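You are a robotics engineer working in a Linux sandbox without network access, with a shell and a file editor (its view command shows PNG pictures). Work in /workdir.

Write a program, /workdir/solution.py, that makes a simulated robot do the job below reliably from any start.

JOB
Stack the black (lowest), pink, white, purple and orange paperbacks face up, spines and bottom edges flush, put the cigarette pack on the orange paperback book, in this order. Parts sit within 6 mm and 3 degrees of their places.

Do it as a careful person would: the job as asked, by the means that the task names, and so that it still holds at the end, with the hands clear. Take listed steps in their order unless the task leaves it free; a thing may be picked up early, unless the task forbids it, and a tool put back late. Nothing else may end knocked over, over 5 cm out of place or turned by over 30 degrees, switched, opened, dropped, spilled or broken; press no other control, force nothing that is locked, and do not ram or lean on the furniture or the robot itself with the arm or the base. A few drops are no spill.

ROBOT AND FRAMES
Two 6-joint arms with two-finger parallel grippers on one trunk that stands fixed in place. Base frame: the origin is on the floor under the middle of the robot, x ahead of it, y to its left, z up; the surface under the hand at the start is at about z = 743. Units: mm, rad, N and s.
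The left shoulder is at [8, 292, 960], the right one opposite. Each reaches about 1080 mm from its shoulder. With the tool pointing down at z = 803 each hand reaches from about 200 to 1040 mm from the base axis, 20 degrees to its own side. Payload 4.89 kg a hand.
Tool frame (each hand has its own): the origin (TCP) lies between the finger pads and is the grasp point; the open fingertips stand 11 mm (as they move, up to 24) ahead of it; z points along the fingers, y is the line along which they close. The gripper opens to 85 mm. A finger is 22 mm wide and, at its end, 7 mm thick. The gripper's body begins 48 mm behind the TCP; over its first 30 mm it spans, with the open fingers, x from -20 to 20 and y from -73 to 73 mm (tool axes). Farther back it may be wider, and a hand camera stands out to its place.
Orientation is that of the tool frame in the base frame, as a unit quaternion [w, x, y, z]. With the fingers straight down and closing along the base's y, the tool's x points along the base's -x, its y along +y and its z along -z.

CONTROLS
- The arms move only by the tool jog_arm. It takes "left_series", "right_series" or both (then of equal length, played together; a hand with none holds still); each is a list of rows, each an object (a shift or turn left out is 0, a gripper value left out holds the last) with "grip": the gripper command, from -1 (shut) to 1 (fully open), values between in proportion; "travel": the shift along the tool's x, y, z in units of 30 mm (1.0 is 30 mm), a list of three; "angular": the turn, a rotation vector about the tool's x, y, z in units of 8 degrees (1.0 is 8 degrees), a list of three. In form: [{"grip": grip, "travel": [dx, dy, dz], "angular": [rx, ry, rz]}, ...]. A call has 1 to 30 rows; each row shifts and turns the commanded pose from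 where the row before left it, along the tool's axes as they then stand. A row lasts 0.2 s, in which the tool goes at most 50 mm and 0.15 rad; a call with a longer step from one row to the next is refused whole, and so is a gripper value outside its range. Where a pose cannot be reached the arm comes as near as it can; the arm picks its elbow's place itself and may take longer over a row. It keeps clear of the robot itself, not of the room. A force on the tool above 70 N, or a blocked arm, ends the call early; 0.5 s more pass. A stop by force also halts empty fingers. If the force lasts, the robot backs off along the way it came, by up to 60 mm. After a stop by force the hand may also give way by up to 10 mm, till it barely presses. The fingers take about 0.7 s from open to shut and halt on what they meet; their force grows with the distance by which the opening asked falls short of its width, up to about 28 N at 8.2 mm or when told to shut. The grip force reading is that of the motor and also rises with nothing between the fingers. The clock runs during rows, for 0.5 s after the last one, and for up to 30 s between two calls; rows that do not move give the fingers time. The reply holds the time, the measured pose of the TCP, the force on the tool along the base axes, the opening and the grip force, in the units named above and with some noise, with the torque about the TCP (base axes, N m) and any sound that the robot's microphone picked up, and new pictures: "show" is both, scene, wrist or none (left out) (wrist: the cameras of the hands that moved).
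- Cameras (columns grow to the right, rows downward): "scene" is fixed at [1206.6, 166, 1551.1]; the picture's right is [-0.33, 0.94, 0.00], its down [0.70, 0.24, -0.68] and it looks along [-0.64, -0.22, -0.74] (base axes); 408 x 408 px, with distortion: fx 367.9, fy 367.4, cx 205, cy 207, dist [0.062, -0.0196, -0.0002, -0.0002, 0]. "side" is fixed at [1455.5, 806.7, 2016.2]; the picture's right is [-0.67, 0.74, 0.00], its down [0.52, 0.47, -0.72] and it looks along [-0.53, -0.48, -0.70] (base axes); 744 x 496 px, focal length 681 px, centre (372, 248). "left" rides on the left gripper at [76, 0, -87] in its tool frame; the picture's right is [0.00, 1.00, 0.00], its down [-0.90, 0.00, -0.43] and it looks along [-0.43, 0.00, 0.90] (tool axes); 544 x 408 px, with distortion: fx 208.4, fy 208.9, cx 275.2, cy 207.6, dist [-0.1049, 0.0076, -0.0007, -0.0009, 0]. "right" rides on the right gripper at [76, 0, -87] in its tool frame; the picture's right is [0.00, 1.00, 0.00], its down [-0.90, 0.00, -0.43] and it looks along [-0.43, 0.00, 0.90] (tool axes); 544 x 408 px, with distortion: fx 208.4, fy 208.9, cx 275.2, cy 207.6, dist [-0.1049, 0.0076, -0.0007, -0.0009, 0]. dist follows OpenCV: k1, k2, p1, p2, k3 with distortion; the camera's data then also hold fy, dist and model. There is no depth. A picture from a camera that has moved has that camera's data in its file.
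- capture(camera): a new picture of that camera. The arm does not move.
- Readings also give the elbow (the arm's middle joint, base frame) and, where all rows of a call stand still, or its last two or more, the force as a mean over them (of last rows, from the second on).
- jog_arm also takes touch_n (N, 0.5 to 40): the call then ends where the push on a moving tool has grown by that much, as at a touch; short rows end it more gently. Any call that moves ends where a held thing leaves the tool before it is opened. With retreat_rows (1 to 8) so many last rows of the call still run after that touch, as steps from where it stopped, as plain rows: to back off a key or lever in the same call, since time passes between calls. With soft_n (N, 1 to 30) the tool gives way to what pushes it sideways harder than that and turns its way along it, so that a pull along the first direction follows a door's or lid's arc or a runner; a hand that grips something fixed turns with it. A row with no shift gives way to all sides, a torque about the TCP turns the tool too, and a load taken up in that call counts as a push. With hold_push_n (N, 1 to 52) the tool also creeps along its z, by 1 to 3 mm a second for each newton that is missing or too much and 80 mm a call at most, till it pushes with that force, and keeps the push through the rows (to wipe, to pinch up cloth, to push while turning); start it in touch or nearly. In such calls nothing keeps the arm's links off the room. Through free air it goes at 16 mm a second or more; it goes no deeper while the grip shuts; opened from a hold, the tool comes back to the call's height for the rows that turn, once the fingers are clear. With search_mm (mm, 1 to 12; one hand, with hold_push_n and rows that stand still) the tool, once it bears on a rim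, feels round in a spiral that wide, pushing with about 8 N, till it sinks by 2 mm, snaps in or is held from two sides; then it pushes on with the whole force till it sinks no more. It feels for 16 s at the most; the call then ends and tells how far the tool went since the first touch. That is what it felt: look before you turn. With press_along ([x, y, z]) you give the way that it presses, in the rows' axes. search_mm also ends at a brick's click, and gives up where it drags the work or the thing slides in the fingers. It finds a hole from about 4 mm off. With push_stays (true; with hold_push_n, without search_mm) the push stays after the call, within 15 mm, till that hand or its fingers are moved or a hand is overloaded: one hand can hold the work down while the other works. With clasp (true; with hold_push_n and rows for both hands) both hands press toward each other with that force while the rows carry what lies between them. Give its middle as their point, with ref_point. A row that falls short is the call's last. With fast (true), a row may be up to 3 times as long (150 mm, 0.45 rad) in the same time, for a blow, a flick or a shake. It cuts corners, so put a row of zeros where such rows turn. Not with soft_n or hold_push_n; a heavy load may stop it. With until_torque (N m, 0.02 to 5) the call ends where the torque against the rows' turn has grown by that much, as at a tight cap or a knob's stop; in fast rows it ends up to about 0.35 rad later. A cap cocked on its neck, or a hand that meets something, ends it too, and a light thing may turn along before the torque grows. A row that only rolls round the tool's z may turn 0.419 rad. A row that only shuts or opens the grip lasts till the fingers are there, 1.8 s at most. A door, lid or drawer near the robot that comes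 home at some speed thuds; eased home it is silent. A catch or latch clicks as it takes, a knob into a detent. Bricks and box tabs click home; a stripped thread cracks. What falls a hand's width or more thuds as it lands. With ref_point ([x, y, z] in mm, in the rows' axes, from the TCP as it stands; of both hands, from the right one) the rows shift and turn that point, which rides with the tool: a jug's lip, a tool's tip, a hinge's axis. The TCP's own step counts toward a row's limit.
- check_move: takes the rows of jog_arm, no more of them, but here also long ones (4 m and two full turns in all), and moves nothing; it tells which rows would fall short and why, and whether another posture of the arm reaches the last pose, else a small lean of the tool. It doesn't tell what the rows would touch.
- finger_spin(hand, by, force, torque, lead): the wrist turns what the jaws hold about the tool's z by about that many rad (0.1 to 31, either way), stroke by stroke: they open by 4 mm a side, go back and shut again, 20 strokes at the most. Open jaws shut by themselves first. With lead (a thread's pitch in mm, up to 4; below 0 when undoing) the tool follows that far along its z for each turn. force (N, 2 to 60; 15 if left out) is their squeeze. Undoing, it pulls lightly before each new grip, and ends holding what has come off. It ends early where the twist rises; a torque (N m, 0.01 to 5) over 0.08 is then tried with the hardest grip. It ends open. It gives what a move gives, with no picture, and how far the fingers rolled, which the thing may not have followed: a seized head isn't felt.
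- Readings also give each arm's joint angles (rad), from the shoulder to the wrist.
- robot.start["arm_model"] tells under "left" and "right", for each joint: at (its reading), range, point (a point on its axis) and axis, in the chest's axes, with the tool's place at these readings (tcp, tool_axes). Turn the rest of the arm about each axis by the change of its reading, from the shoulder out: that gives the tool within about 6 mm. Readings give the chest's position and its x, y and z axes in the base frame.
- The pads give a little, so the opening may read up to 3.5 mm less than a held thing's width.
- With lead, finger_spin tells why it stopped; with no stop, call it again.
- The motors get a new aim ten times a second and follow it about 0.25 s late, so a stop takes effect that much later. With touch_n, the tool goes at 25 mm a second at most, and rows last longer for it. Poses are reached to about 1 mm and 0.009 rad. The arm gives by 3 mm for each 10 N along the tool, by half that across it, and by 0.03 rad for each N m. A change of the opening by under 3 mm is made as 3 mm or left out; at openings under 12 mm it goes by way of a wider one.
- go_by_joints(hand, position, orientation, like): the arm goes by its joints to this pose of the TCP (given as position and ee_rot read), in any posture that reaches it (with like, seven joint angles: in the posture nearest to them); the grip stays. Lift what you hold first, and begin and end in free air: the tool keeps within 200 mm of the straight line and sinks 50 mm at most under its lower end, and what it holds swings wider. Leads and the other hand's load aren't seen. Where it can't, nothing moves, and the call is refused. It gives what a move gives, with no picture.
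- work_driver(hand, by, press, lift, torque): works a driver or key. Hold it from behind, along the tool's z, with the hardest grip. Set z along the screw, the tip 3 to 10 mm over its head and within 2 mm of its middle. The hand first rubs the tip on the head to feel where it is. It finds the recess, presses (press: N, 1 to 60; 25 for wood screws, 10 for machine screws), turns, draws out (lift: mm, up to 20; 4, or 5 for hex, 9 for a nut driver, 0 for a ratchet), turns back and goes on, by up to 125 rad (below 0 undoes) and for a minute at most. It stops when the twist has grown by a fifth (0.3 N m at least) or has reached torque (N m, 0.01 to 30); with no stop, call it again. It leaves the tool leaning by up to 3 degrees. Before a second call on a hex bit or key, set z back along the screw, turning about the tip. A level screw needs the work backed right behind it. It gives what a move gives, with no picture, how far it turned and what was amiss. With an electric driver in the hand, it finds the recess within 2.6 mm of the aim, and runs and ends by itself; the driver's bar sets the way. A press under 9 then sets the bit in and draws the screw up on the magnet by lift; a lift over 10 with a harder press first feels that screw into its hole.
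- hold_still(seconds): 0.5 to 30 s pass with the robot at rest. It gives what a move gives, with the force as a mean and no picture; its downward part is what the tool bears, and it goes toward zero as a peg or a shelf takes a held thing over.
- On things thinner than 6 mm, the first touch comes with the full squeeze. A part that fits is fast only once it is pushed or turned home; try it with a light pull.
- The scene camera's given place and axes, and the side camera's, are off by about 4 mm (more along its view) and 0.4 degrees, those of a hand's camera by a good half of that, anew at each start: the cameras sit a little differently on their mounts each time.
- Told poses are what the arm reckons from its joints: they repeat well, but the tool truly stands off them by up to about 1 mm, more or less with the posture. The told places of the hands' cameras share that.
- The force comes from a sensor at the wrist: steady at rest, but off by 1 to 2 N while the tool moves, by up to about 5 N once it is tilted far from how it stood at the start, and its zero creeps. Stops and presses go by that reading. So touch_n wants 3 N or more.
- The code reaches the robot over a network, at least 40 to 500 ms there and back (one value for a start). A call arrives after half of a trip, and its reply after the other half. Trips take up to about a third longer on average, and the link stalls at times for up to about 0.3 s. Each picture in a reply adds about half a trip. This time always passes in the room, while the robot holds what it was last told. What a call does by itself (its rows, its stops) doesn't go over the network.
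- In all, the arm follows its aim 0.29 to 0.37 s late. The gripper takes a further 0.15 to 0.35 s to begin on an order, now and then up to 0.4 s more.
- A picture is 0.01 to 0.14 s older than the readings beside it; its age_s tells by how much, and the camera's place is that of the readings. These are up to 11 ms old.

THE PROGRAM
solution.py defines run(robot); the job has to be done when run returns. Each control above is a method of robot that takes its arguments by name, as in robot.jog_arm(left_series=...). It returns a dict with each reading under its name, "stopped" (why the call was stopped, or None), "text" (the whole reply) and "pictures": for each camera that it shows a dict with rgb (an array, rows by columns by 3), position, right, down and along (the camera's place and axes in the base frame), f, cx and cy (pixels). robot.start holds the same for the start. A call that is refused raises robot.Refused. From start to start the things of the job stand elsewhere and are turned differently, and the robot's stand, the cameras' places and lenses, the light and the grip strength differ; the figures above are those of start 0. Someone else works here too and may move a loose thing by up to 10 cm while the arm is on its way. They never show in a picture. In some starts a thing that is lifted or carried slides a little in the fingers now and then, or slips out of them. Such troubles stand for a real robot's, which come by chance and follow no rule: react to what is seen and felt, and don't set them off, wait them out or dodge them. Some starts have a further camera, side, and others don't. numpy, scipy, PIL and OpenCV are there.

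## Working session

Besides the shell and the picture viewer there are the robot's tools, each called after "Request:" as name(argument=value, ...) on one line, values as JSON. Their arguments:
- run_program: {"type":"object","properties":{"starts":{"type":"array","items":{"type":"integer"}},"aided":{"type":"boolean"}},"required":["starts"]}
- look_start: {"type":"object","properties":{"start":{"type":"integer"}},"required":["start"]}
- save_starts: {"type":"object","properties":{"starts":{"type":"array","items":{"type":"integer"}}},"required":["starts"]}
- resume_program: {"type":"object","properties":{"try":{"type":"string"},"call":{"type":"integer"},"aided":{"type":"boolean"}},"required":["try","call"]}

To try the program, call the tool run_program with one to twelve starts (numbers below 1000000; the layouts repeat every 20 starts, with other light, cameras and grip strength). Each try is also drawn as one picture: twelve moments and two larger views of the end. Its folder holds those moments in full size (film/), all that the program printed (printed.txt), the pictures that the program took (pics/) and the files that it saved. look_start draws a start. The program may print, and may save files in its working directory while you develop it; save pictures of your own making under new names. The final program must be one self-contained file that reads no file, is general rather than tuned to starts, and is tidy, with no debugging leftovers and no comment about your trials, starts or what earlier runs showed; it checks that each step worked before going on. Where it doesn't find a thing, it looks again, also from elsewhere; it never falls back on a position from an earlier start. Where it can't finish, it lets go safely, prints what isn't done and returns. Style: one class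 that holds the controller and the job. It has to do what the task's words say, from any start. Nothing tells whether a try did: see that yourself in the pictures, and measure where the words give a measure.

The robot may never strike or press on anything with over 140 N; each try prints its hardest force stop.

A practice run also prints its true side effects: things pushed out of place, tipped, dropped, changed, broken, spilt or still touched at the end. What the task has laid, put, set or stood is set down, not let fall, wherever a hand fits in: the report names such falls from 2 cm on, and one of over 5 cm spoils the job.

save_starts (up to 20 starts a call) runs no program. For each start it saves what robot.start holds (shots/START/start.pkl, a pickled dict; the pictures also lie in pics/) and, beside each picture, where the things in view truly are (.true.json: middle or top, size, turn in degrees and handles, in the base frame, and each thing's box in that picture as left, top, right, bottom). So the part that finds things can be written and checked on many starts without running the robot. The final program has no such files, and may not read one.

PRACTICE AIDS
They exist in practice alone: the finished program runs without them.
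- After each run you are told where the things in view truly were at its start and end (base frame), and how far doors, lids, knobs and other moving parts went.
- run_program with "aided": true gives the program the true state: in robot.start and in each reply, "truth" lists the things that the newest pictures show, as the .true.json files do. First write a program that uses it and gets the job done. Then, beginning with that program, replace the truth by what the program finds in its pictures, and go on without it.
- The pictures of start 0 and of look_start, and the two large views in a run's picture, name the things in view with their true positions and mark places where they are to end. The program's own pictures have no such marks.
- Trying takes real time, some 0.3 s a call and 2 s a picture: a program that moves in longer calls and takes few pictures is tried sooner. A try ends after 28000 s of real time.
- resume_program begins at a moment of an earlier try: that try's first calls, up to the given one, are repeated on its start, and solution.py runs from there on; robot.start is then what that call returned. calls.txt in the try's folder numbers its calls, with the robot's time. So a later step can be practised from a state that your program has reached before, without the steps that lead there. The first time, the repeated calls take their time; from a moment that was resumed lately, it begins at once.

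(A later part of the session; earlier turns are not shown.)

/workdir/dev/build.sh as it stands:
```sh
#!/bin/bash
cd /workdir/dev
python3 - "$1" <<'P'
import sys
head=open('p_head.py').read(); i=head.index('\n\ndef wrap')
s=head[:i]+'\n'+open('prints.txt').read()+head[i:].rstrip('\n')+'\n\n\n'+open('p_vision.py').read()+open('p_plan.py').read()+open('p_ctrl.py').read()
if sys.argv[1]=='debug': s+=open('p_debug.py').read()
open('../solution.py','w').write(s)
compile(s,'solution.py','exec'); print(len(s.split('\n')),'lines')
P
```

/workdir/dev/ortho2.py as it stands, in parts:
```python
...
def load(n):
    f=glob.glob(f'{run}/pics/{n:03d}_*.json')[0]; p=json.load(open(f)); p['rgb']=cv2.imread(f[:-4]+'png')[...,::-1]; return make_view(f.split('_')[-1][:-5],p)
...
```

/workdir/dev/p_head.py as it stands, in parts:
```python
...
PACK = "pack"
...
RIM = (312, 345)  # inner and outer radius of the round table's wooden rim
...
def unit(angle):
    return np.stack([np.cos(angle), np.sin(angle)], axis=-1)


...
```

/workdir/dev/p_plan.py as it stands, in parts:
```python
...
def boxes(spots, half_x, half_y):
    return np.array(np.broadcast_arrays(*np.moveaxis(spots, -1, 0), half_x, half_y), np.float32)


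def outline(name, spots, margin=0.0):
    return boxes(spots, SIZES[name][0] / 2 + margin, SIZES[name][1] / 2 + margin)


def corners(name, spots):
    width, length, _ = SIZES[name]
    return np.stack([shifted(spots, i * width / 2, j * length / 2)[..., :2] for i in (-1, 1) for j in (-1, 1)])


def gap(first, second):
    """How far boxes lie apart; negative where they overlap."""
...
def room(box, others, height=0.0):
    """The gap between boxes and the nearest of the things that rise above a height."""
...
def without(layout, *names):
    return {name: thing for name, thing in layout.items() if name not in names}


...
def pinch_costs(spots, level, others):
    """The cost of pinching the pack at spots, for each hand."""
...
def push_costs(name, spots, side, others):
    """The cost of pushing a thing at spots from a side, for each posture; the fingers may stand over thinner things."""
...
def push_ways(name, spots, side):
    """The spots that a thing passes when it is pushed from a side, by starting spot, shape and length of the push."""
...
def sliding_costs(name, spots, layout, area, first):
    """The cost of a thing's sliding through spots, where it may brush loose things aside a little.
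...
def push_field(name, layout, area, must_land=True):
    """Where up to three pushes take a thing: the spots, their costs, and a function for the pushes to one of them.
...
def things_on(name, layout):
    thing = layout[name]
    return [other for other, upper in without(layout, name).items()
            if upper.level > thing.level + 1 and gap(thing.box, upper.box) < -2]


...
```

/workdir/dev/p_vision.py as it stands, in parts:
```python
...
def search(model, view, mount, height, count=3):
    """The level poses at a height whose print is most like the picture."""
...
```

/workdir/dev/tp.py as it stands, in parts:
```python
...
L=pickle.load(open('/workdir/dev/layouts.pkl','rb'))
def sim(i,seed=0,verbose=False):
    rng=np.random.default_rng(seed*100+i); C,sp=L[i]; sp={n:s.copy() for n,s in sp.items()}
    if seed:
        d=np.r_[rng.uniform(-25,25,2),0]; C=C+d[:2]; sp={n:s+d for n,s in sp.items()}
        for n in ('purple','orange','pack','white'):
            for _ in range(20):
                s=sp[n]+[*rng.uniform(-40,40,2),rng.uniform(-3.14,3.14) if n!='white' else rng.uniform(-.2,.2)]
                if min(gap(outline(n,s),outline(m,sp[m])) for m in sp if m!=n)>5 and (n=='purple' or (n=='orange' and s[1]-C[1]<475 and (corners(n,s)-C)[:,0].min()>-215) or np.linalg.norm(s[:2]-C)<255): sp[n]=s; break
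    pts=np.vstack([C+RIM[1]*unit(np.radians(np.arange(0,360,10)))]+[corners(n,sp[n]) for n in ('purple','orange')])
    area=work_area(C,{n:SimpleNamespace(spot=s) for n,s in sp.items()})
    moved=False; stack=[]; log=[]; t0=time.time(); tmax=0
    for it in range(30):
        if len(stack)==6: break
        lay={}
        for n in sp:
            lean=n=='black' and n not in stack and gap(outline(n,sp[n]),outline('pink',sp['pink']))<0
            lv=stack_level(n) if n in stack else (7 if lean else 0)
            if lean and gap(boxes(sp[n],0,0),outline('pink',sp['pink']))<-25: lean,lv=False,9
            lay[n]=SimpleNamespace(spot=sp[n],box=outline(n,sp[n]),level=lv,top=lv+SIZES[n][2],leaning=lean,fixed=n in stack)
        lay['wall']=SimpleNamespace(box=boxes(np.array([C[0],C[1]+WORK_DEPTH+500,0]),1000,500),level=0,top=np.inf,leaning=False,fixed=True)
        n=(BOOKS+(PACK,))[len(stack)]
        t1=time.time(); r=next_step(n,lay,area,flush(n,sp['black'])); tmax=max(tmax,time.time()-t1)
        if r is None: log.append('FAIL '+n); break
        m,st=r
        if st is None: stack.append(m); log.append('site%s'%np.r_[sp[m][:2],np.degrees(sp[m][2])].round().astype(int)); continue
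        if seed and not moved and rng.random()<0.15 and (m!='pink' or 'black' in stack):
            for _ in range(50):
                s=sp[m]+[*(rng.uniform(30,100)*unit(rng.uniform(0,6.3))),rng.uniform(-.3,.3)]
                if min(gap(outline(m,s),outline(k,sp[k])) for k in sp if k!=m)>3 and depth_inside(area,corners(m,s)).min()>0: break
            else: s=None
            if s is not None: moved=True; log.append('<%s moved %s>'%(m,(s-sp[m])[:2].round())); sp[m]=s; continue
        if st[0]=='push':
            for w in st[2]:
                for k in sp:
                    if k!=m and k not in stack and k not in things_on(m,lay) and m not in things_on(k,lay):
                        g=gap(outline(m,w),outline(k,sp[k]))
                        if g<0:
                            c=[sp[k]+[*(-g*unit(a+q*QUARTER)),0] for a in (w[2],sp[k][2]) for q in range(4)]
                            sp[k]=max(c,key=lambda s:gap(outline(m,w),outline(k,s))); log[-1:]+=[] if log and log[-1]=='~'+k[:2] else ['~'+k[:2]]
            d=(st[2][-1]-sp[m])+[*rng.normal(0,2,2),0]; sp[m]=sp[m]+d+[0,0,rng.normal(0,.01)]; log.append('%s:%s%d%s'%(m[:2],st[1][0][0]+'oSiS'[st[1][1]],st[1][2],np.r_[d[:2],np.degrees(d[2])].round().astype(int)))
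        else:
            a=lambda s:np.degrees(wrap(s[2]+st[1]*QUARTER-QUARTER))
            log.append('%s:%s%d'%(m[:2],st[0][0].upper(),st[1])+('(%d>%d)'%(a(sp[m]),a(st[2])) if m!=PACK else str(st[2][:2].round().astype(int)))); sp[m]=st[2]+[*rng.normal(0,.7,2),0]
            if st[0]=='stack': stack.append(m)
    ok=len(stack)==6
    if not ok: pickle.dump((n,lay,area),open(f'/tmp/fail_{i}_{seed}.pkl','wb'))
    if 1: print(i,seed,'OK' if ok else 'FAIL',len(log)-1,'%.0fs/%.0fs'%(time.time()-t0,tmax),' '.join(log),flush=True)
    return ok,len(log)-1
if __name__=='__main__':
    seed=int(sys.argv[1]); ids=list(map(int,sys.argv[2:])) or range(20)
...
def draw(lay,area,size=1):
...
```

View /workdir/dev/m.png

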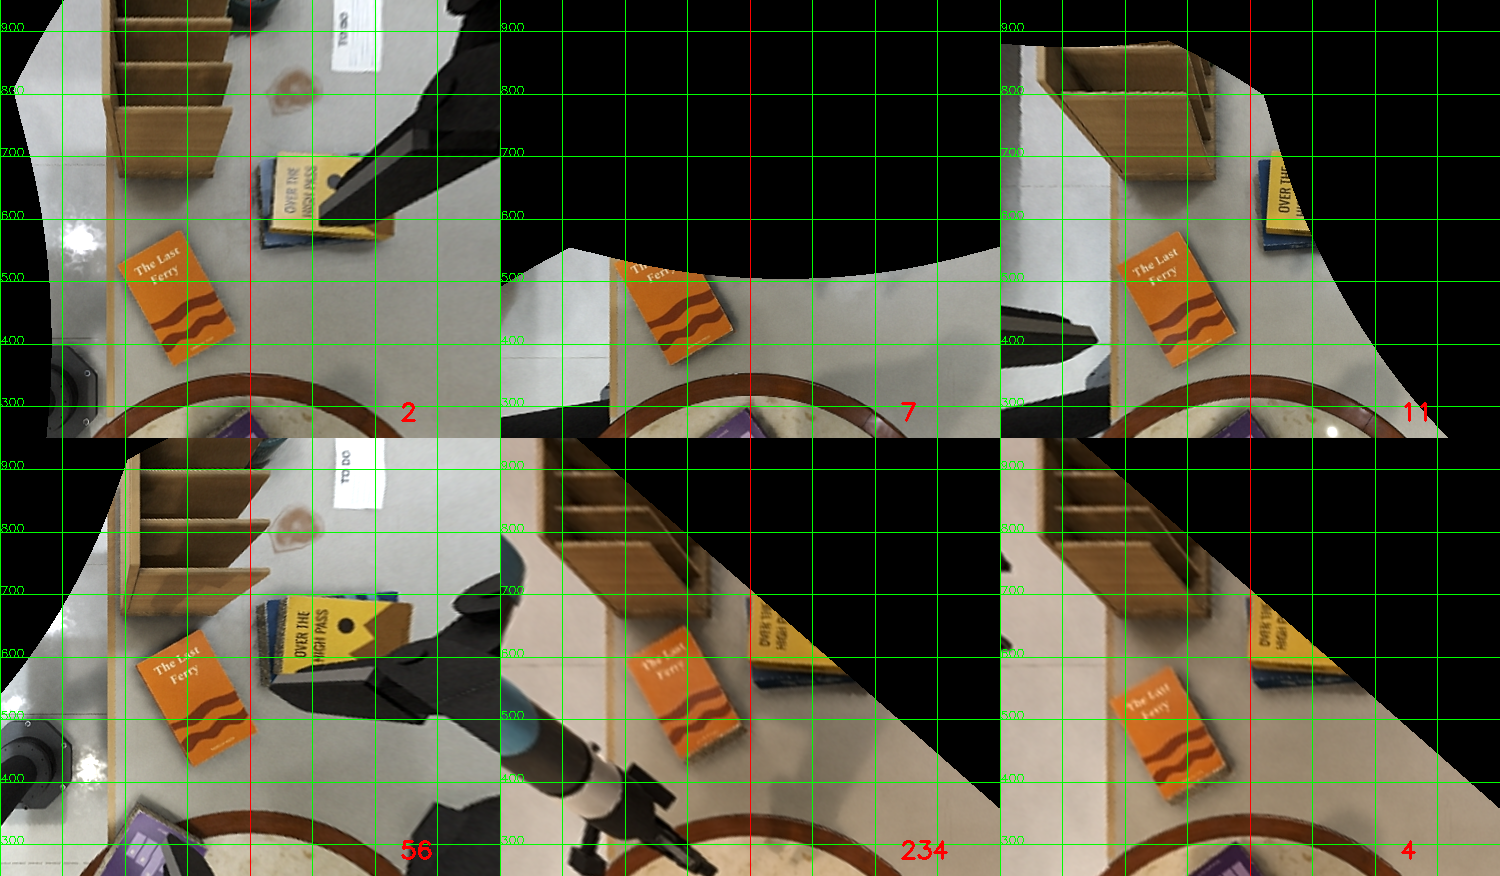

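```bash
cd /workdir && cat dev/exp_drag.py; cat dev/dragstat.py; cat dev/mkexp.sh; ls runs | cut -d_ -f1 | uniq -c | tr '\n' ' '; grep -l "def drag" runs/*/solution.py | cut -d/ -f2 | cut -d_ -f1 | uniq | tr '\n' ' '; grep -n "def drag" -A45 dev/p_ctrl_v1.py | head -90
```

```text
np.set_printoptions(precision=1, suppress=True, linewidth=200)
def run(robot):
    job=BookStacker(robot); hand='right'
    def truth():
        for cam in ('right','scene'):
            for x in robot.capture(camera=cam)['truth']:
                if x['name'].startswith('black'): return np.array(x['centre'],float),x['yaw']
    def trial(direction,rel,push,opening=85,lean=0,pace=7,length=50):
        job.rise(); job.set_opening(hand,opening)
        c,y0=truth(); d=np.radians(direction); out=c[:2]-BASES[hand]
        mid=np.pi+np.arctan2(out[1],out[0]); heading=mid+wrap(2*(d+np.radians(rel)-mid))/2 if not lean else mid+wrap(d+np.radians(rel)-mid)
        st=lambda h: tip_stance(c,h,heading,np.radians(lean),opening)
        job.travel({hand:st(HOVER)},tolerance=10); job.travel({hand:st(28)})
        F0=job.force(hand); job.sync(); job.move({hand:st(15)},pace=3,touch_n=4); job.sync()
        t=job.stances[hand].copy(); depth=push/2.2
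        for _ in range(3):
            job.move({hand:t+[0,0,-depth,0,0]},pace=4,rest=1); depth+=(push-(job.force(hand)-F0)[2])/2.2
        f1=job.force(hand)-F0; w=job.reading[hand+'_gripper_width']; fs=[]
        for s in (.5,1):
            ok=job.move({hand:t+[*(s*length*unit(d)),-depth,0,0]},pace=pace); fs.append(turn_z(-d)@(job.force(hand)-F0))
        tip=job.measured(hand)[0]-t[:3]; w2=job.reading[hand+'_gripper_width']
        job.rise(); c1,y1=truth()
        print('dir',direction,'rel',rel,'push',push,'open',opening,'lean',lean,'pace',pace,'| depth %.1f'%depth,'F',f1,*fs,'tcp',turn_z(-d)@tip,'w',w,w2,'book',(turn_z(-d)@(c1-c))[:2],y1-y0,ok)
        return (turn_z(-d)@(c1-c))[0]
    job.rise(); job.travel({'left':job.parked('left')},tolerance=10)
    home=truth()[0]
    for kw in [dict(rel=90,push=25),dict(rel=0,push=25),dict(rel=90,push=42),dict(rel=0,push=42),dict(rel=90,push=25,opening=50),dict(rel=0,push=25,opening=50),
               dict(rel=90,push=25,opening=15),dict(rel=90,push=25,pace=2.5),dict(rel=90,push=25,pace=16),dict(rel=0,push=25,lean=8),dict(rel=180,push=25,lean=8),dict(rel=0,push=14)]:
        c=truth()[0]
        trial(110 if (c-home)[1]<15 else -70,**kw)
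import re,glob,sys,numpy as np
B={'left':np.array([60,420.]),'right':np.array([60,-420.])}
rows=[]
for f in sorted(sum([glob.glob('../runs/%s*/log.txt'%p) for p in sys.argv[1:]],[])):
    L=open(f).read().split('\n'); i=0
    idx=[i for i,l in enumerate(L) if 'PLAN' in l]+[len(L)]
    for a,b in zip(idx,idx[1:]):
        m=re.search(r"-> (\w+) \('drag', '', '\(([-\d.]+) ([-\d.]+) ([-\d.]+)\)",L[a])
        if not m: continue
        n=m[1]; tg=np.array([float(m[2]),float(m[3])])
        sees=[re.search(r'see \w+ %s \(([-\d.]+) ([-\d.]+) ([-\d.]+)\) lv([-\d.]+)'%n,l) for l in L[a:b]]; sees=[[float(x) for x in s.groups()] for s in sees if s]
        mv=[re.search(r"'pace': 7\} (\w+) \{'(\w+)': \(array\(\[(.*?)\]\), array\(\[(.*?)\]",l) for l in L[a:b]]; mv=[x for x in mv if x]
        if len(sees)<2 or len(mv)<2: continue
        h=mv[0][2]; F=np.array([[float(v) for v in x[4].split(',')] for x in mv if x[1]=='True'][1:] or [[0,0,1]])
        s0,s1=np.array(sees[0]),np.array(sees[-1]); d=tg-s0[:2]; out=(tg+s0[:2])/2-B[h]
        ang=np.degrees(np.arctan2(d[1],d[0])-np.arctan2(out[1],out[0])); ang=(ang+180)%360-180
        dist=max(np.linalg.norm(tg-B[h]),np.linalg.norm(s0[:2]-B[h]))
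        rows.append((abs(ang),'%-14s %-6s %-5s lv%4.1f dist %4.0f len %3.0f ang %4.0f got %4.2f turn %5.1f Fn %4.1f..%4.1f mu %.2f'%(f.split('/')[2],n,h,s0[3],dist,np.linalg.norm(d),ang,(s1[:2]-s0[:2])@d/(d@d),(s1[2]-s0[2]+180)%360-180,F[:,2].min(),F[:,2].max(),np.median(np.hypot(F[:,0],F[:,1])/F[:,2]))))
for _,r in sorted(rows): print(r)
cd /workdir/dev; bash build.sh final; sed "s/@PLAN@/$1/" exp_cig.py >> ../solution.py
      1 002       1 003       1 004       1 005       1 006       1 007       1 008       6 009       1 010       1 011       1 012       3 013       8 014       1 015       8 016      10 017       3 018       2 019       1 020      10 021      10 022       1 023       1 024       1 025       7 026       5 027      10 028       3 029      10 030      10 031 011 012 013 014 015 281:    def drag(self, name, target):
282-        """Slides a thing along the table under the fingertips."""
283-        ends = np.array([self.layout[name].spot[:2], target[:2]])
284-        distances = {hand: np.linalg.norm(ends - base, axis=1).max() for hand, base in BASES.items()}
285-        hand = min(distances, key=distances.get)
286-        outward = ends.mean(axis=0) - BASES[hand]
287-        heading = np.pi + np.arctan2(outward[1], outward[0])
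288-        lean = np.arcsin(np.clip((distances[hand] - 880) / TOOL_LENGTH, 0, 0.5))
289-        opening, push = (20, 9) if name == PACK else (75 if name == BOOKS[-1] else 85, 30)
290-
291-        def stance(spot, height):
292-            return tip_stance(spot, height, heading, lean, opening)
293-
294-        self.set_opening(hand, opening)
295-        if not self.close_in(name, lambda spot, height: self.with_other_parked(hand, stance(spot, height))):
296-            return
297-        thing = self.layout[name]
298-        face = thing.pose[2] - TABLE_Z
299-        self.sync()
300-        self.move({hand: stance(thing.spot, face - 6)}, pace=3, touch_n=4)
301-        if abs(self.measured(hand)[0][2] - stance(thing.spot, face)[2]) > 5:
302-            return
303-        self.sync()
304-        self.move({hand: self.stances[hand]}, rest=4, hold_push_n=push)
305-        shift = np.array([*(target - thing.spot)[:2], 0, 0, 0])
306-        self.move({hand: self.stances[hand] + shift}, pace=7, hold_push_n=push)
307-        self.expect(name, thing.spot + shift[:3], 0)
308-        self.rise()
309-        if not self.look(name):
310-            self.hunt(name)
311-
312-    # ------------------------------------------------------------ carrying books
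313-
314-    def hold(self, grip, centre, height, squeeze=SQUEEZE, pace=14):
315-        """Moves a clasp to a centre [x, y, heading] and tip height, then corrects for how the arms gave way.
316-
317-        Gives the largest error that was left, or None if the book is no longer held.
318-        """
319-        grip.depth += (squeeze - grip.squeeze) / STIFFNESS
320-        grip.squeeze = squeeze
321-        targets = clasp_stances(centre + [0, 0, grip.turn], grip.half - grip.depth, height)
322-        for hand in BASES:
323-            targets[hand][:3] += turn_z(centre[2]) @ grip.trims[hand]
324-        if not self.move(targets, pace=pace, turn=0.055, rest=2):
325-            return None
326-        ideal, errors = clasp_stances(centre, grip.half, height), {}
```

```bash
cd /workdir && cat runs/015*/printed.txt | cut -c1-260; cd dev; python3 dragstat.py 013 014 | cut -c1-140
```

```text
dir 110 rel 90 push 25 open 85 lean 0 pace 7 | depth 13.8 F [-6.  -2.3 24.6] [-9.1 -0.8 21.5] [-9.5 -1.3 21.8] tcp [45.5 -2.5 -1.5] w 86.0 86.8 book [ 0.9 -0.3] 0.0 True
dir 110 rel 0 push 25 open 85 lean 0 pace 7 | depth 14.0 F [-3.8  0.  24.3] [-6.7  0.7 19.6] [-7.   0.2 16.6] tcp [45.9 -1.6 -4.4] w 85.5 88.1 book [22.1 -0.6] 0.0 True
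dir -70 rel 90 push 42 open 85 lean 0 pace 7 | depth 25.7 F [-4.2 -1.  41.4] [-9.2 -0.2 30.6] [-10.    0.6  20.3] tcp [ 44.5   2.2 -13.9] w 88.1 88.1 book [21.2 -0.3] 1.0 True
dir 110 rel 0 push 42 open 85 lean 0 pace 7 | depth 22.9 F [-5.6 -1.1 41.6] [-8.6  1.1 32.8] [-9.6 -0.2 25.5] tcp [44.7 -2.9 -9. ] w 86.0 88.1 book [14.5 -1. ] 0.0 True
dir -70 rel 90 push 25 open 50 lean 0 pace 7 | depth 16.3 F [-0.2 -0.9 21.7] [ 0.6 -0.7  3.1] [-5.8  1.1 25.7] tcp [47.9  3.  -3.1] w 53.6 57.5 book [0. 0.] 0.0 True
dir -70 rel 0 push 25 open 50 lean 0 pace 7 | depth 15.9 F [ 0.8  0.2 24.2] [-4.5 -0.1  9.9] [-3.3  1.1  7.1] tcp [ 48.4  -0.2 -12.5] w 50.0 54.7 book [0. 0.] 0.0 True
dir -70 rel 90 push 25 open 15 lean 0 pace 7 | depth 14.0 F [-6.4 -2.3 25.8] [-5.1 -1.  22.6] [-6.  -0.7 22.9] tcp [47.6  2.1 -0.7] w 14.8 4.3 book [1.3 0.6] 0.0 True
dir -70 rel 90 push 25 open 85 lean 0 pace 2.5 | depth 14.1 F [-5.9 -2.  24.5] [-9.   1.6 21.8] [-9.1  0.4 21.6] tcp [46.4  3.2 -1.7] w 86.0 86.8 book [0. 0.] 0.0 True
dir -70 rel 90 push 25 open 85 lean 0 pace 16 | depth 14.5 F [-5.9 -2.2 24. ] [-9.6  0.5 23.1] [-9.6  0.8 23.1] tcp [45.2  2.2 -1.5] w 86.0 86.8 book [27.9  0.5] 0.0 True
dir 110 rel 0 push 25 open 85 lean 8 pace 7 | depth 13.5 F [-4.5 -1.  24.9] [-6.  -0.2 18.8] [-5.1  0.5 14.3] tcp [47.4 -1.5 -5.5] w 85.5 88.1 book [11.  -1.9] 0.0 True
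dir 110 rel 180 push 25 open 85 lean 8 pace 7 | depth 14.0 F [-3.6  0.  24.3] [-5.8  0.1 17.6] [-6.4 -0.7 13.5] tcp [47.2 -0.6 -6.5] w 85.5 88.1 book [ 6.3 -0.2] 0.0 True
dir 110 rel 0 push 14 open 85 lean 0 pace 7 | depth 7.5 F [-3.4 -0.6 13.9] [-4.4 -0.  11.3] [-4.8  0.2  8.5] tcp [47.7 -1.4 -2.8] w 85.5 87.6 book [0. 0.] 0.0 True
014_start206   black  right lv 6.3 dist  940 len 221 ang    2 got 0.79 turn -10.4 Fn  8.9..25.2 mu 0.46
014_start201   black  right lv 5.1 dist  694 len  50 ang   -2 got 0.43 turn  -0.7 Fn 20.0..20.6 mu 0.36
014_start201   black  right lv 7.4 dist  689 len 152 ang   -3 got 0.70 turn  -2.0 Fn 18.7..21.0 mu 0.39
014_start201   black  right lv 5.3 dist  697 len  32 ang    5 got 0.53 turn  -0.1 Fn 15.5..20.5 mu 0.44
014_start214   orange left  lv 0.0 dist  816 len 215 ang   -8 got 0.91 turn   2.1 Fn  7.2..13.1 mu 0.54
014_start207   black  right lv 6.3 dist  858 len 236 ang    9 got 0.81 turn -20.5 Fn 13.5..23.8 mu 0.39
014_start207   black  right lv 3.8 dist  932 len 122 ang   14 got 0.47 turn  -3.7 Fn 12.1..22.7 mu 0.30
014_start203   black  right lv 8.7 dist  837 len 263 ang   16 got 0.84 turn -22.7 Fn 12.4..24.1 mu 0.43
014_start202   orange left  lv 0.0 dist  714 len 209 ang  -21 got 1.02 turn  -0.1 Fn 24.3..26.6 mu 0.37
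014_start206   black  right lv 0.0 dist  932 len  42 ang   29 got 0.71 turn  -6.6 Fn 17.3..17.3 mu 0.47
014_start205   black  right lv 6.9 dist  866 len 121 ang   40 got 0.96 turn  -1.0 Fn 18.1..28.2 mu 0.36
014_start214   purple left  lv 0.0 dist  772 len  31 ang  -44 got 0.59 turn  -0.4 Fn 23.3..23.3 mu 0.42
014_start213   black  right lv 8.1 dist  936 len 242 ang   46 got 1.00 turn  -3.6 Fn 22.4..27.3 mu 0.40
014_start205   black  right lv 6.7 dist  771 len 187 ang   47 got 1.01 turn  -2.5 Fn 21.8..27.6 mu 0.41
014_start206   black  right lv 0.0 dist  990 len 124 ang   56 got 0.69 turn  -0.1 Fn 20.3..22.4 mu 0.52
014_start214   black  right lv 6.7 dist  705 len 170 ang   60 got 0.29 turn  -3.5 Fn 23.5..30.2 mu 0.39
014_start213   pack   left  lv 0.0 dist  999 len  36 ang   64 got 0.90 turn   0.7 Fn  6.9.. 6.9 mu 0.35
014_start213   black  right lv 6.2 dist  986 len 140 ang   67 got 0.59 turn  -0.9 Fn 17.4..24.1 mu 0.44
014_start206   black  right lv 0.0 dist  987 len  50 ang   68 got 0.88 turn  -0.2 Fn 20.4..20.4 mu 0.56
014_start203   black  right lv 5.6 dist  831 len 100 ang   69 got 0.16 turn  -3.7 Fn 22.9..27.3 mu 0.39
014_start203   black  right lv 6.0 dist  828 len  80 ang   70 got 0.10 turn  -3.0 Fn 22.3..22.7 mu 0.38
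014_start214   black  right lv 6.9 dist  676 len 121 ang   73 got 0.63 turn   0.3 Fn 24.0..31.4 mu 0.39
014_start203   black  right lv 5.4 dist  822 len  72 ang   78 got 0.04 turn  -0.9 Fn 21.7..25.2 mu 0.39
014_start203   black  right lv 5.6 dist  821 len  73 ang   78 got 0.04 turn  -1.0 Fn 23.3..25.3 mu 0.36
014_start203   black  right lv 5.9 dist  819 len  73 ang   79 got 0.06 turn  -1.6 Fn 23.4..25.5 mu 0.38
014_start213   pack   left  lv 0.0 dist  983 len 124 ang   80 got 0.83 turn  11.3 Fn  7.3.. 7.3 mu 0.48
014_start203   black  right lv 5.4 dist  819 len  63 ang   81 got 0.02 turn  -0.9 Fn 14.9..25.5 mu 0.44
014_start203   black  right lv 0.0 dist  815 len  54 ang   84 got 0.30 turn  -0.1 Fn 21.2..21.2 mu 0.42
014_start203   black  right lv 0.0 dist  811 len  67 ang   88 got 0.09 turn   0.0 Fn 21.8..24.8 mu 0.42
014_start203   black  right lv 0.0 dist  811 len  67 ang   88 got 0.01 turn   0.0 Fn 21.8..24.3 mu 0.40
014_start203   black  right lv 0.0 dist  810 len  67 ang   89 got 0.00 turn   0.0 Fn 23.3..26.6 mu 0.39
014_start203   pack   left  lv 0.0 dist  870 len 194 ang   97 got 0.33 turn   2.9 Fn  0.3.. 9.4 mu 0.40
014_start202   black  right lv 7.3 dist  528 len 222 ang   97 got 0.91 turn   0.5 Fn 21.1..30.0 mu 0.38
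014_start206   pink   right lv 0.0 dist  706 len  43 ang -101 got 0.86 turn   0.0 Fn 23.9..23.9 mu 0.46
014_start206   pack   left  lv 0.0 dist  955 len  93 ang  107 got 0.61 turn  -2.1 Fn  7.9.. 9.3 mu 0.57
014_start207   pack   left  lv 0.0 dist  867 len 170 ang  111 got 0.29 turn  -6.0 Fn  0.3.. 9.5 mu 0.26
014_start201   orange left  lv 0.0 dist  468 len  23 ang -111 got 0.73 turn  -0.4 Fn 19.8..19.8 mu 0.32
014_start205   pack   left  lv 0.0 dist  869 len 170 ang  113 got 0.76 turn  -1.0 Fn  8.4..10.7 mu 0.43
014_start203   orange left  lv 0.0 dist  522 len  81 ang -113 got 0.80 turn  -1.5 Fn 11.2..27.4 mu 0.27
014_start206   black  right lv 0.0 dist  985 len 136 ang  117 got 0.76 turn  -0.4 Fn 21.2..24.2 mu 0.48
014_start214   orange left  lv 0.0 dist  796 len  85 ang -118 got 0.89 turn  -0.6 Fn 20.2..25.5 mu 0.29
014_start206   orange left  lv 0.0 dist  753 len 187 ang -121 got 0.84 turn   1.2 Fn 26.0..27.8 mu 0.10
014_start202   orange left  lv 0.0 dist  718 len 156 ang -122 got 0.98 turn   0.7 Fn 26.4..28.1 mu 0.31
014_start205   orange left  lv 0.0 dist  602 len  79 ang -124 got 0.96 turn   0.0 Fn 21.8..28.1 mu 0.21
014_start213   purple left  lv 0.0 dist  791 len 156 ang  159 got 0.96 turn  -0.3 Fn 20.6..29.3 mu 0.45
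014_start214   pack   left  lv 0.0 dist  913 len  57 ang  163 got 0.44 turn   0.9 Fn  7.0.. 7.0 mu 0.49
014_start202   black  right lv 6.9 dist  695 len 171 ang  171 got 0.98 turn   1.0 Fn 24.6..30.2 mu 0.37
014_start206   purple left  lv 0.0 dist  674 len  23 ang  172 got 0.75 turn   0.0 Fn 21.3..21.3 mu 0.46
014_start206   black  left  lv 0.0 dist  912 len  25 ang  177 got 0.97 turn   0.0 Fn 22.0..22.0 mu 0.42
```

```bash
cd /workdir && grep -h "TRUTH moved" runs/01[3-9]*/log.txt runs/02*/log.txt | awk '{print}' | python3 -c "
import sys,re,numpy as np
for l in sys.stdin:
    m=re.search(r'\[(.*?)\]',l); d=np.array(m[1].split(),float)
    if np.hypot(*d[:2])>22: print(l.rstrip()[:110],round(np.hypot(*d[:2])))
"; echo; grep -H "moved [0-9]" runs/02[128]*/log.txt | python3 -c "
import sys,re
for l in sys.stdin:
    m=re.search(r'moved ([\d.]+)',l)
    if float(m[1])>25: print(l[5:17],re.sub(r'cov.*tilt [\d.]+','',l.split('log.txt:')[1].rstrip())[:120])
"; nproc
```

```text
  74   129   !! TRUTH moved black pap [-62.  -1.   0.] yaw 1.0 since call 73 62
  64   183   !! TRUTH moved white pap [ 19. -42.   0.] yaw 1.0 since call 63 46
  85   202   !! TRUTH moved purple pa [69. 14.  0.] yaw 2.0 since call 84 70
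 120   266   !! TRUTH moved white pap [30. 48.  0.] yaw 1.0 since call 119 57

021_start304   40    98      see True purple (681.0 74.4 -6.8) lv0.0   moved 62.2
021_start306   37    93      see False purple (777.8 199.2 92.1) lv0.0   moved 79.5
021_start307  168   313      see True orange (565.6 162.5 -73.2) lv0.0   moved 25.5
022_start312   27    90      see True pack (749.7 202.4 17.8) lv0.0   moved 47.5
022_start314   26    87      see True white (464.7 -122.7 161.5) lv0.0   moved 44.2
022_start318  110   244      see False white (460.3 -20.2 155.8) lv0.0   moved 66.3
028_start446   69   163      see True white (602.5 -63.6 153.6) lv0.0   moved 76.5
2
```

```bash
cd /workdir/dev && python3 - <<'P'
s=open('tp.py').read()
a=s.index("        if seed and not moved and rng.random()<0.15"); b=s.index("        if st[0]=='push':")
s=s[:a]+'''        if not moved and it>=when:
            k0=WHO or rng.choice([k for k in sp if k not in stack and not things_on(k,lay)])
            s=None
            if k0 not in stack and not things_on(k0,lay):
              for _ in range(200):
                c=sp[k0]+[*(rng.uniform(50,100)*unit(rng.uniform(0,6.3))),0]
                if min(gap(outline(k0,c),outline(k,sp[k])) for k in sp if k!=k0)>3 and min(gap(outline(k0,c),f) for f in FIX)>5 and on_table(corners(k0,c)-C): s=c; break
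            if s is not None: moved=True; log.append('<%s moved %s to rel %s>'%(k0,(s-sp[k0])[:2].round(),np.r_[s[:2]-C,np.degrees(s[2])].round())); sp[k0]=s; continue
        if st[0]=='drag':
            d=(st[2]-sp[m])*rng.uniform(*((0,.9) if m=='black' else (.3,.9) if m==PACK else (.7,1))); sp[m]=sp[m]+d; log.append('%s:DRAG%s%s'%(m[:2],st[1][0][0],d[:2].round().astype(int))); continue
'''+s[b:]
s=s.replace("    moved=False; stack=[]","    FIX=[boxes(np.array([C[0]-131,C[1]+765,0]),75,100),boxes(np.array([C[0]+115,C[1]+620,0]),103,72)]; when=rng.integers(0,1 if WHO=='black' else 5)\n    moved=False; stack=[]")
s=s.replace("def sim(","import os\nWHO=os.environ.get('WHO')\ndef on_table(p): return np.all((np.linalg.norm(p,axis=1)<RIM[1]+10)|((p[:,0]>-240)&(p[:,0]<450)&(p[:,1]>130)))\ndef sim(")
s=s.replace("    if seed:\n        d=np.r_","    if seed>=100:\n        d=np.r_")
s=s.replace("if not ok: pickle.dump((n,lay,area),open(f'/tmp/fail_{i}_{seed}.pkl','wb'))","if not ok: pickle.dump((n,lay,area),open(f'/tmp/fail_{WHO}_{i}_{seed}.pkl','wb'))")
open('tp3.py','w').write(s)
P
cat > tp3.sh <<'P'
export OMP_NUM_THREADS=1; for k in 0 1; do (for s in $@; do python3 tp3.py $s $(seq $k 2 19); done) > /tmp/tp$k.txt 2>&1 & done; wait; if grep -q Traceback /tmp/tp0.txt; then tail -8 /tmp/tp0.txt; else cat /tmp/tp[01].txt > /tmp/tpall.txt; grep -c " OK " /tmp/tpall.txt; grep "FAIL\|DRAG" /tmp/tpall.txt | sort -n; fi
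P
time WHO=orange bash tp3.sh 1 2 3
```

```text
Still running in the background as job /tmp/bash_jobs.1000/e6e90ebc7410 (pid 8644).
```

```bash
cat /tmp/bash_jobs.1000/e6e90ebc7410/stdout | cut -c1-330; tail -3 /tmp/bash_jobs.1000/e6e90ebc7410/stderr
```

```text
55
2 1 FAIL 11 26s/6s bl:ro1[164 105  45] bl:ri3[ -41 -111   17] <orange moved [78. -2.] to rel [ -26.  459. -144.]> bl:ri1[ 13 122  28] site[ 866 -126  196] pi:S3(-22>15) wh:S3(-14>15) pu:C0(-12>29) pu:S3(-60>15) or:li2[-99 -92   0] or:S3(35>15) FAIL pack
2 2 FAIL 9 33s/7s <orange moved [-27.  80.] to rel [-131.  541. -144.]> bl:ro1[163 105  45] bl:ri3[ -35 -115   17] bl:ri1[  9 119  28] site[ 866 -133  197] pi:S3(-22>16) wh:S3(-14>16) pu:C0(-12>29) pu:S3(-60>16) FAIL orange
11 2 FAIL 10 41s/10s <orange moved [17. 67.] to rel [-98. 536.  29.]> pa:C1[440  60] bl:ro1[222 171  69] bl:ri2[-78  12  17] site[ 808 -184  187] pi:S3(-29>6) wh:ro0[ 56 -17   0] wh:S3(-23>6) pu:S3(36>6) pa:lo2[191 -48   0] FAIL orange
11 3 FAIL 10 43s/9s pa:C1[440  60] <orange moved [56. 64.] to rel [-59. 533.  29.]> bl:ro1[224 172  69] bl:ri2[-72  16  17] site[ 816 -179  185] pi:S3(-29>5) wh:ro0[ 56 -17   0] wh:S3(-22>5) pu:S3(36>5) pa:lo2[186 -52   0] FAIL orange
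12 2 FAIL 9 26s/6s <orange moved [ 6. 82.] to rel [-97. 553. -17.]> pa:C1[ 600 -100] bl:ro1[177 240  72] site[ 834 -116  186] pi:S3(-16>5) wh:S3(-14>5) pu:C0(-12>45) pu:S3(-45>5) pa:ro2[ 26 103   0] FAIL orange
real	17m29.629s
user	31m39.235s
sys	0m4.704s
```

```bash
cd /workdir/dev && ls /tmp/fail_* && python3 - <<'P'
import sys; sys.argv=['x']
exec(open('tp3.py').read().replace("if __name__=='__main__':","if 0:"))
import glob
ims=[]
for f in sorted(glob.glob('/tmp/fail_orange_*.pkl')):
    n,lay,area=pickle.load(open(f,'rb')); im=draw(lay,area); cv2.putText(im,f[5:],(10,980),0,1,(0,0,0),2); ims.append(cv2.resize(im,None,fx=.45,fy=.45,interpolation=cv2.INTER_AREA))
    if n=='pack':
        t=lay[n]; o=without(lay,n); print(t.spot, room(t.box,o), pinch_costs(t.spot,0,o))
        for side in range(4):
            print(side,np.round(push_costs(n,t.spot[None],side,o),2).tolist())
            ways=push_ways(n,t.spot[None],side); print(np.round(sliding_costs(n,ways,lay,area,True)[0,:,:6],1).tolist())
        e,c,_=push_field(n,lay,area); print(len(e))
cv2.imwrite('m.png',np.hstack(ims))
P
grep "^2 " /tmp/tpall.txt | cut -c1-300
```

```text
/tmp/fail_0_1.pkl
/tmp/fail_10_0.pkl
/tmp/fail_11_0.pkl
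/tmp/fail_12_1.pkl
/tmp/fail_13_0.pkl
/tmp/fail_13_2.pkl
/tmp/fail_14_1.pkl
/tmp/fail_15_0.pkl
/tmp/fail_15_1.pkl
/tmp/fail_15_2.pkl
/tmp/fail_15_3.pkl
/tmp/fail_16_0.pkl
/tmp/fail_18_1.pkl
/tmp/fail_18_3.pkl
/tmp/fail_2_0.pkl
/tmp/fail_2_2.pkl
/tmp/fail_5_0.pkl
/tmp/fail_6_0.pkl
/tmp/fail_6_1.pkl
/tmp/fail_6_2.pkl
/tmp/fail_9_0.pkl
/tmp/fail_orange_11_2.pkl
/tmp/fail_orange_11_3.pkl
/tmp/fail_orange_12_2.pkl
/tmp/fail_orange_2_1.pkl
/tmp/fail_orange_2_2.pkl
[867.  58.   3.] 12.576174 [inf inf]
0 [[0.0, inf, inf, inf, inf, inf, 0.59, inf]]
[[0.5, inf, inf, inf, inf, inf], [0.5, inf, inf, inf, inf, inf], [0.5, inf, inf, inf, inf, inf], [0.5, inf, inf, inf, inf, inf], [0.5, inf, inf, inf, inf, inf], [0.5, inf, inf, inf, inf, inf], [0.5, inf, inf, inf, inf, inf]]
1 [[inf, inf, inf, inf, inf, inf, inf, inf]]
[[0.5, 0.0, 0.0, 0.0, 0.0, 0.0], [0.5, 0.0, 0.0, 0.0, 0.0, 0.0], [0.5, 0.0, 0.0, 0.0, 0.0, 0.0], [0.5, 0.0, 0.0, 0.0, 0.0, 0.0], [0.5, 0.0, 0.0, 0.0, 0.0, 0.0], [0.5, 0.0, 0.0, 0.0, 0.0, 0.0], [0.5, 0.0, 0.0, 0.0, 0.0, 0.0]]
2 [[inf, inf, inf, inf, inf, inf, inf, inf]]
[[0.5, 0.0, 0.0, 0.0, 0.0, 0.0], [0.5, 0.0, 0.0, 0.0, 0.0, 0.0], [0.5, 0.0, 0.0, 0.0, 0.0, 0.0], [0.5, 0.0, 0.0, 0.0, 0.0, 0.0], [0.5, 0.0, 0.0, 0.0, 0.0, 0.0], [0.5, 0.0, 0.0, 0.0, 0.0, 0.0], [0.5, 0.0, 0.0, 0.0, 0.0, 0.0]]
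3 [[0.35, inf, 0.54, inf, inf, inf, inf, inf]]
[[0.5, inf, inf, inf, inf, inf], [0.5, inf, inf, inf, inf, inf], [0.5, inf, inf, inf, inf, inf], [0.5, inf, inf, inf, inf, inf], [0.5, inf, inf, inf, inf, inf], [0.5, inf, inf, inf, inf, inf], [0.5, inf, inf, inf, inf, inf]]
0
2 1 FAIL 11 26s/6s bl:ro1[164 105  45] bl:ri3[ -41 -111   17] <orange moved [78. -2.] to rel [ -26.  459. -144.]> bl:ri1[ 13 122  28] site[ 866 -126  196] pi:S3(-22>15) wh:S3(-14>15) pu:C0(-12>29) pu:S3(-60>15) or:li2[-99 -92   0] or:S3(35>15) FAIL pack
2 2 FAIL 9 33s/7s <orange moved [-27.  80.] to rel [-131.  541. -144.]> bl:ro1[163 105  45] bl:ri3[ -35 -115   17] bl:ri1[  9 119  28] site[ 866 -133  197] pi:S3(-22>16) wh:S3(-14>16) pu:C0(-12>29) pu:S3(-60>16) FAIL orange
2 3 OK 12 25s/6s bl:ro1[158  98  45] bl:ri3[-37 -95  15] bl:ri1[ 14 108  24] site[ 865 -130  193] <orange moved [ 54. -12.] to rel [ -50.  449. -144.]> pi:S3(-22>13) wh:S3(-14>13) pu:C0(-12>29) pu:S3(-60>13) or:li2[-80 -43 -13] or:S3(24>13) pa:C0[760  60] pa:S1[ 874 -105]
```

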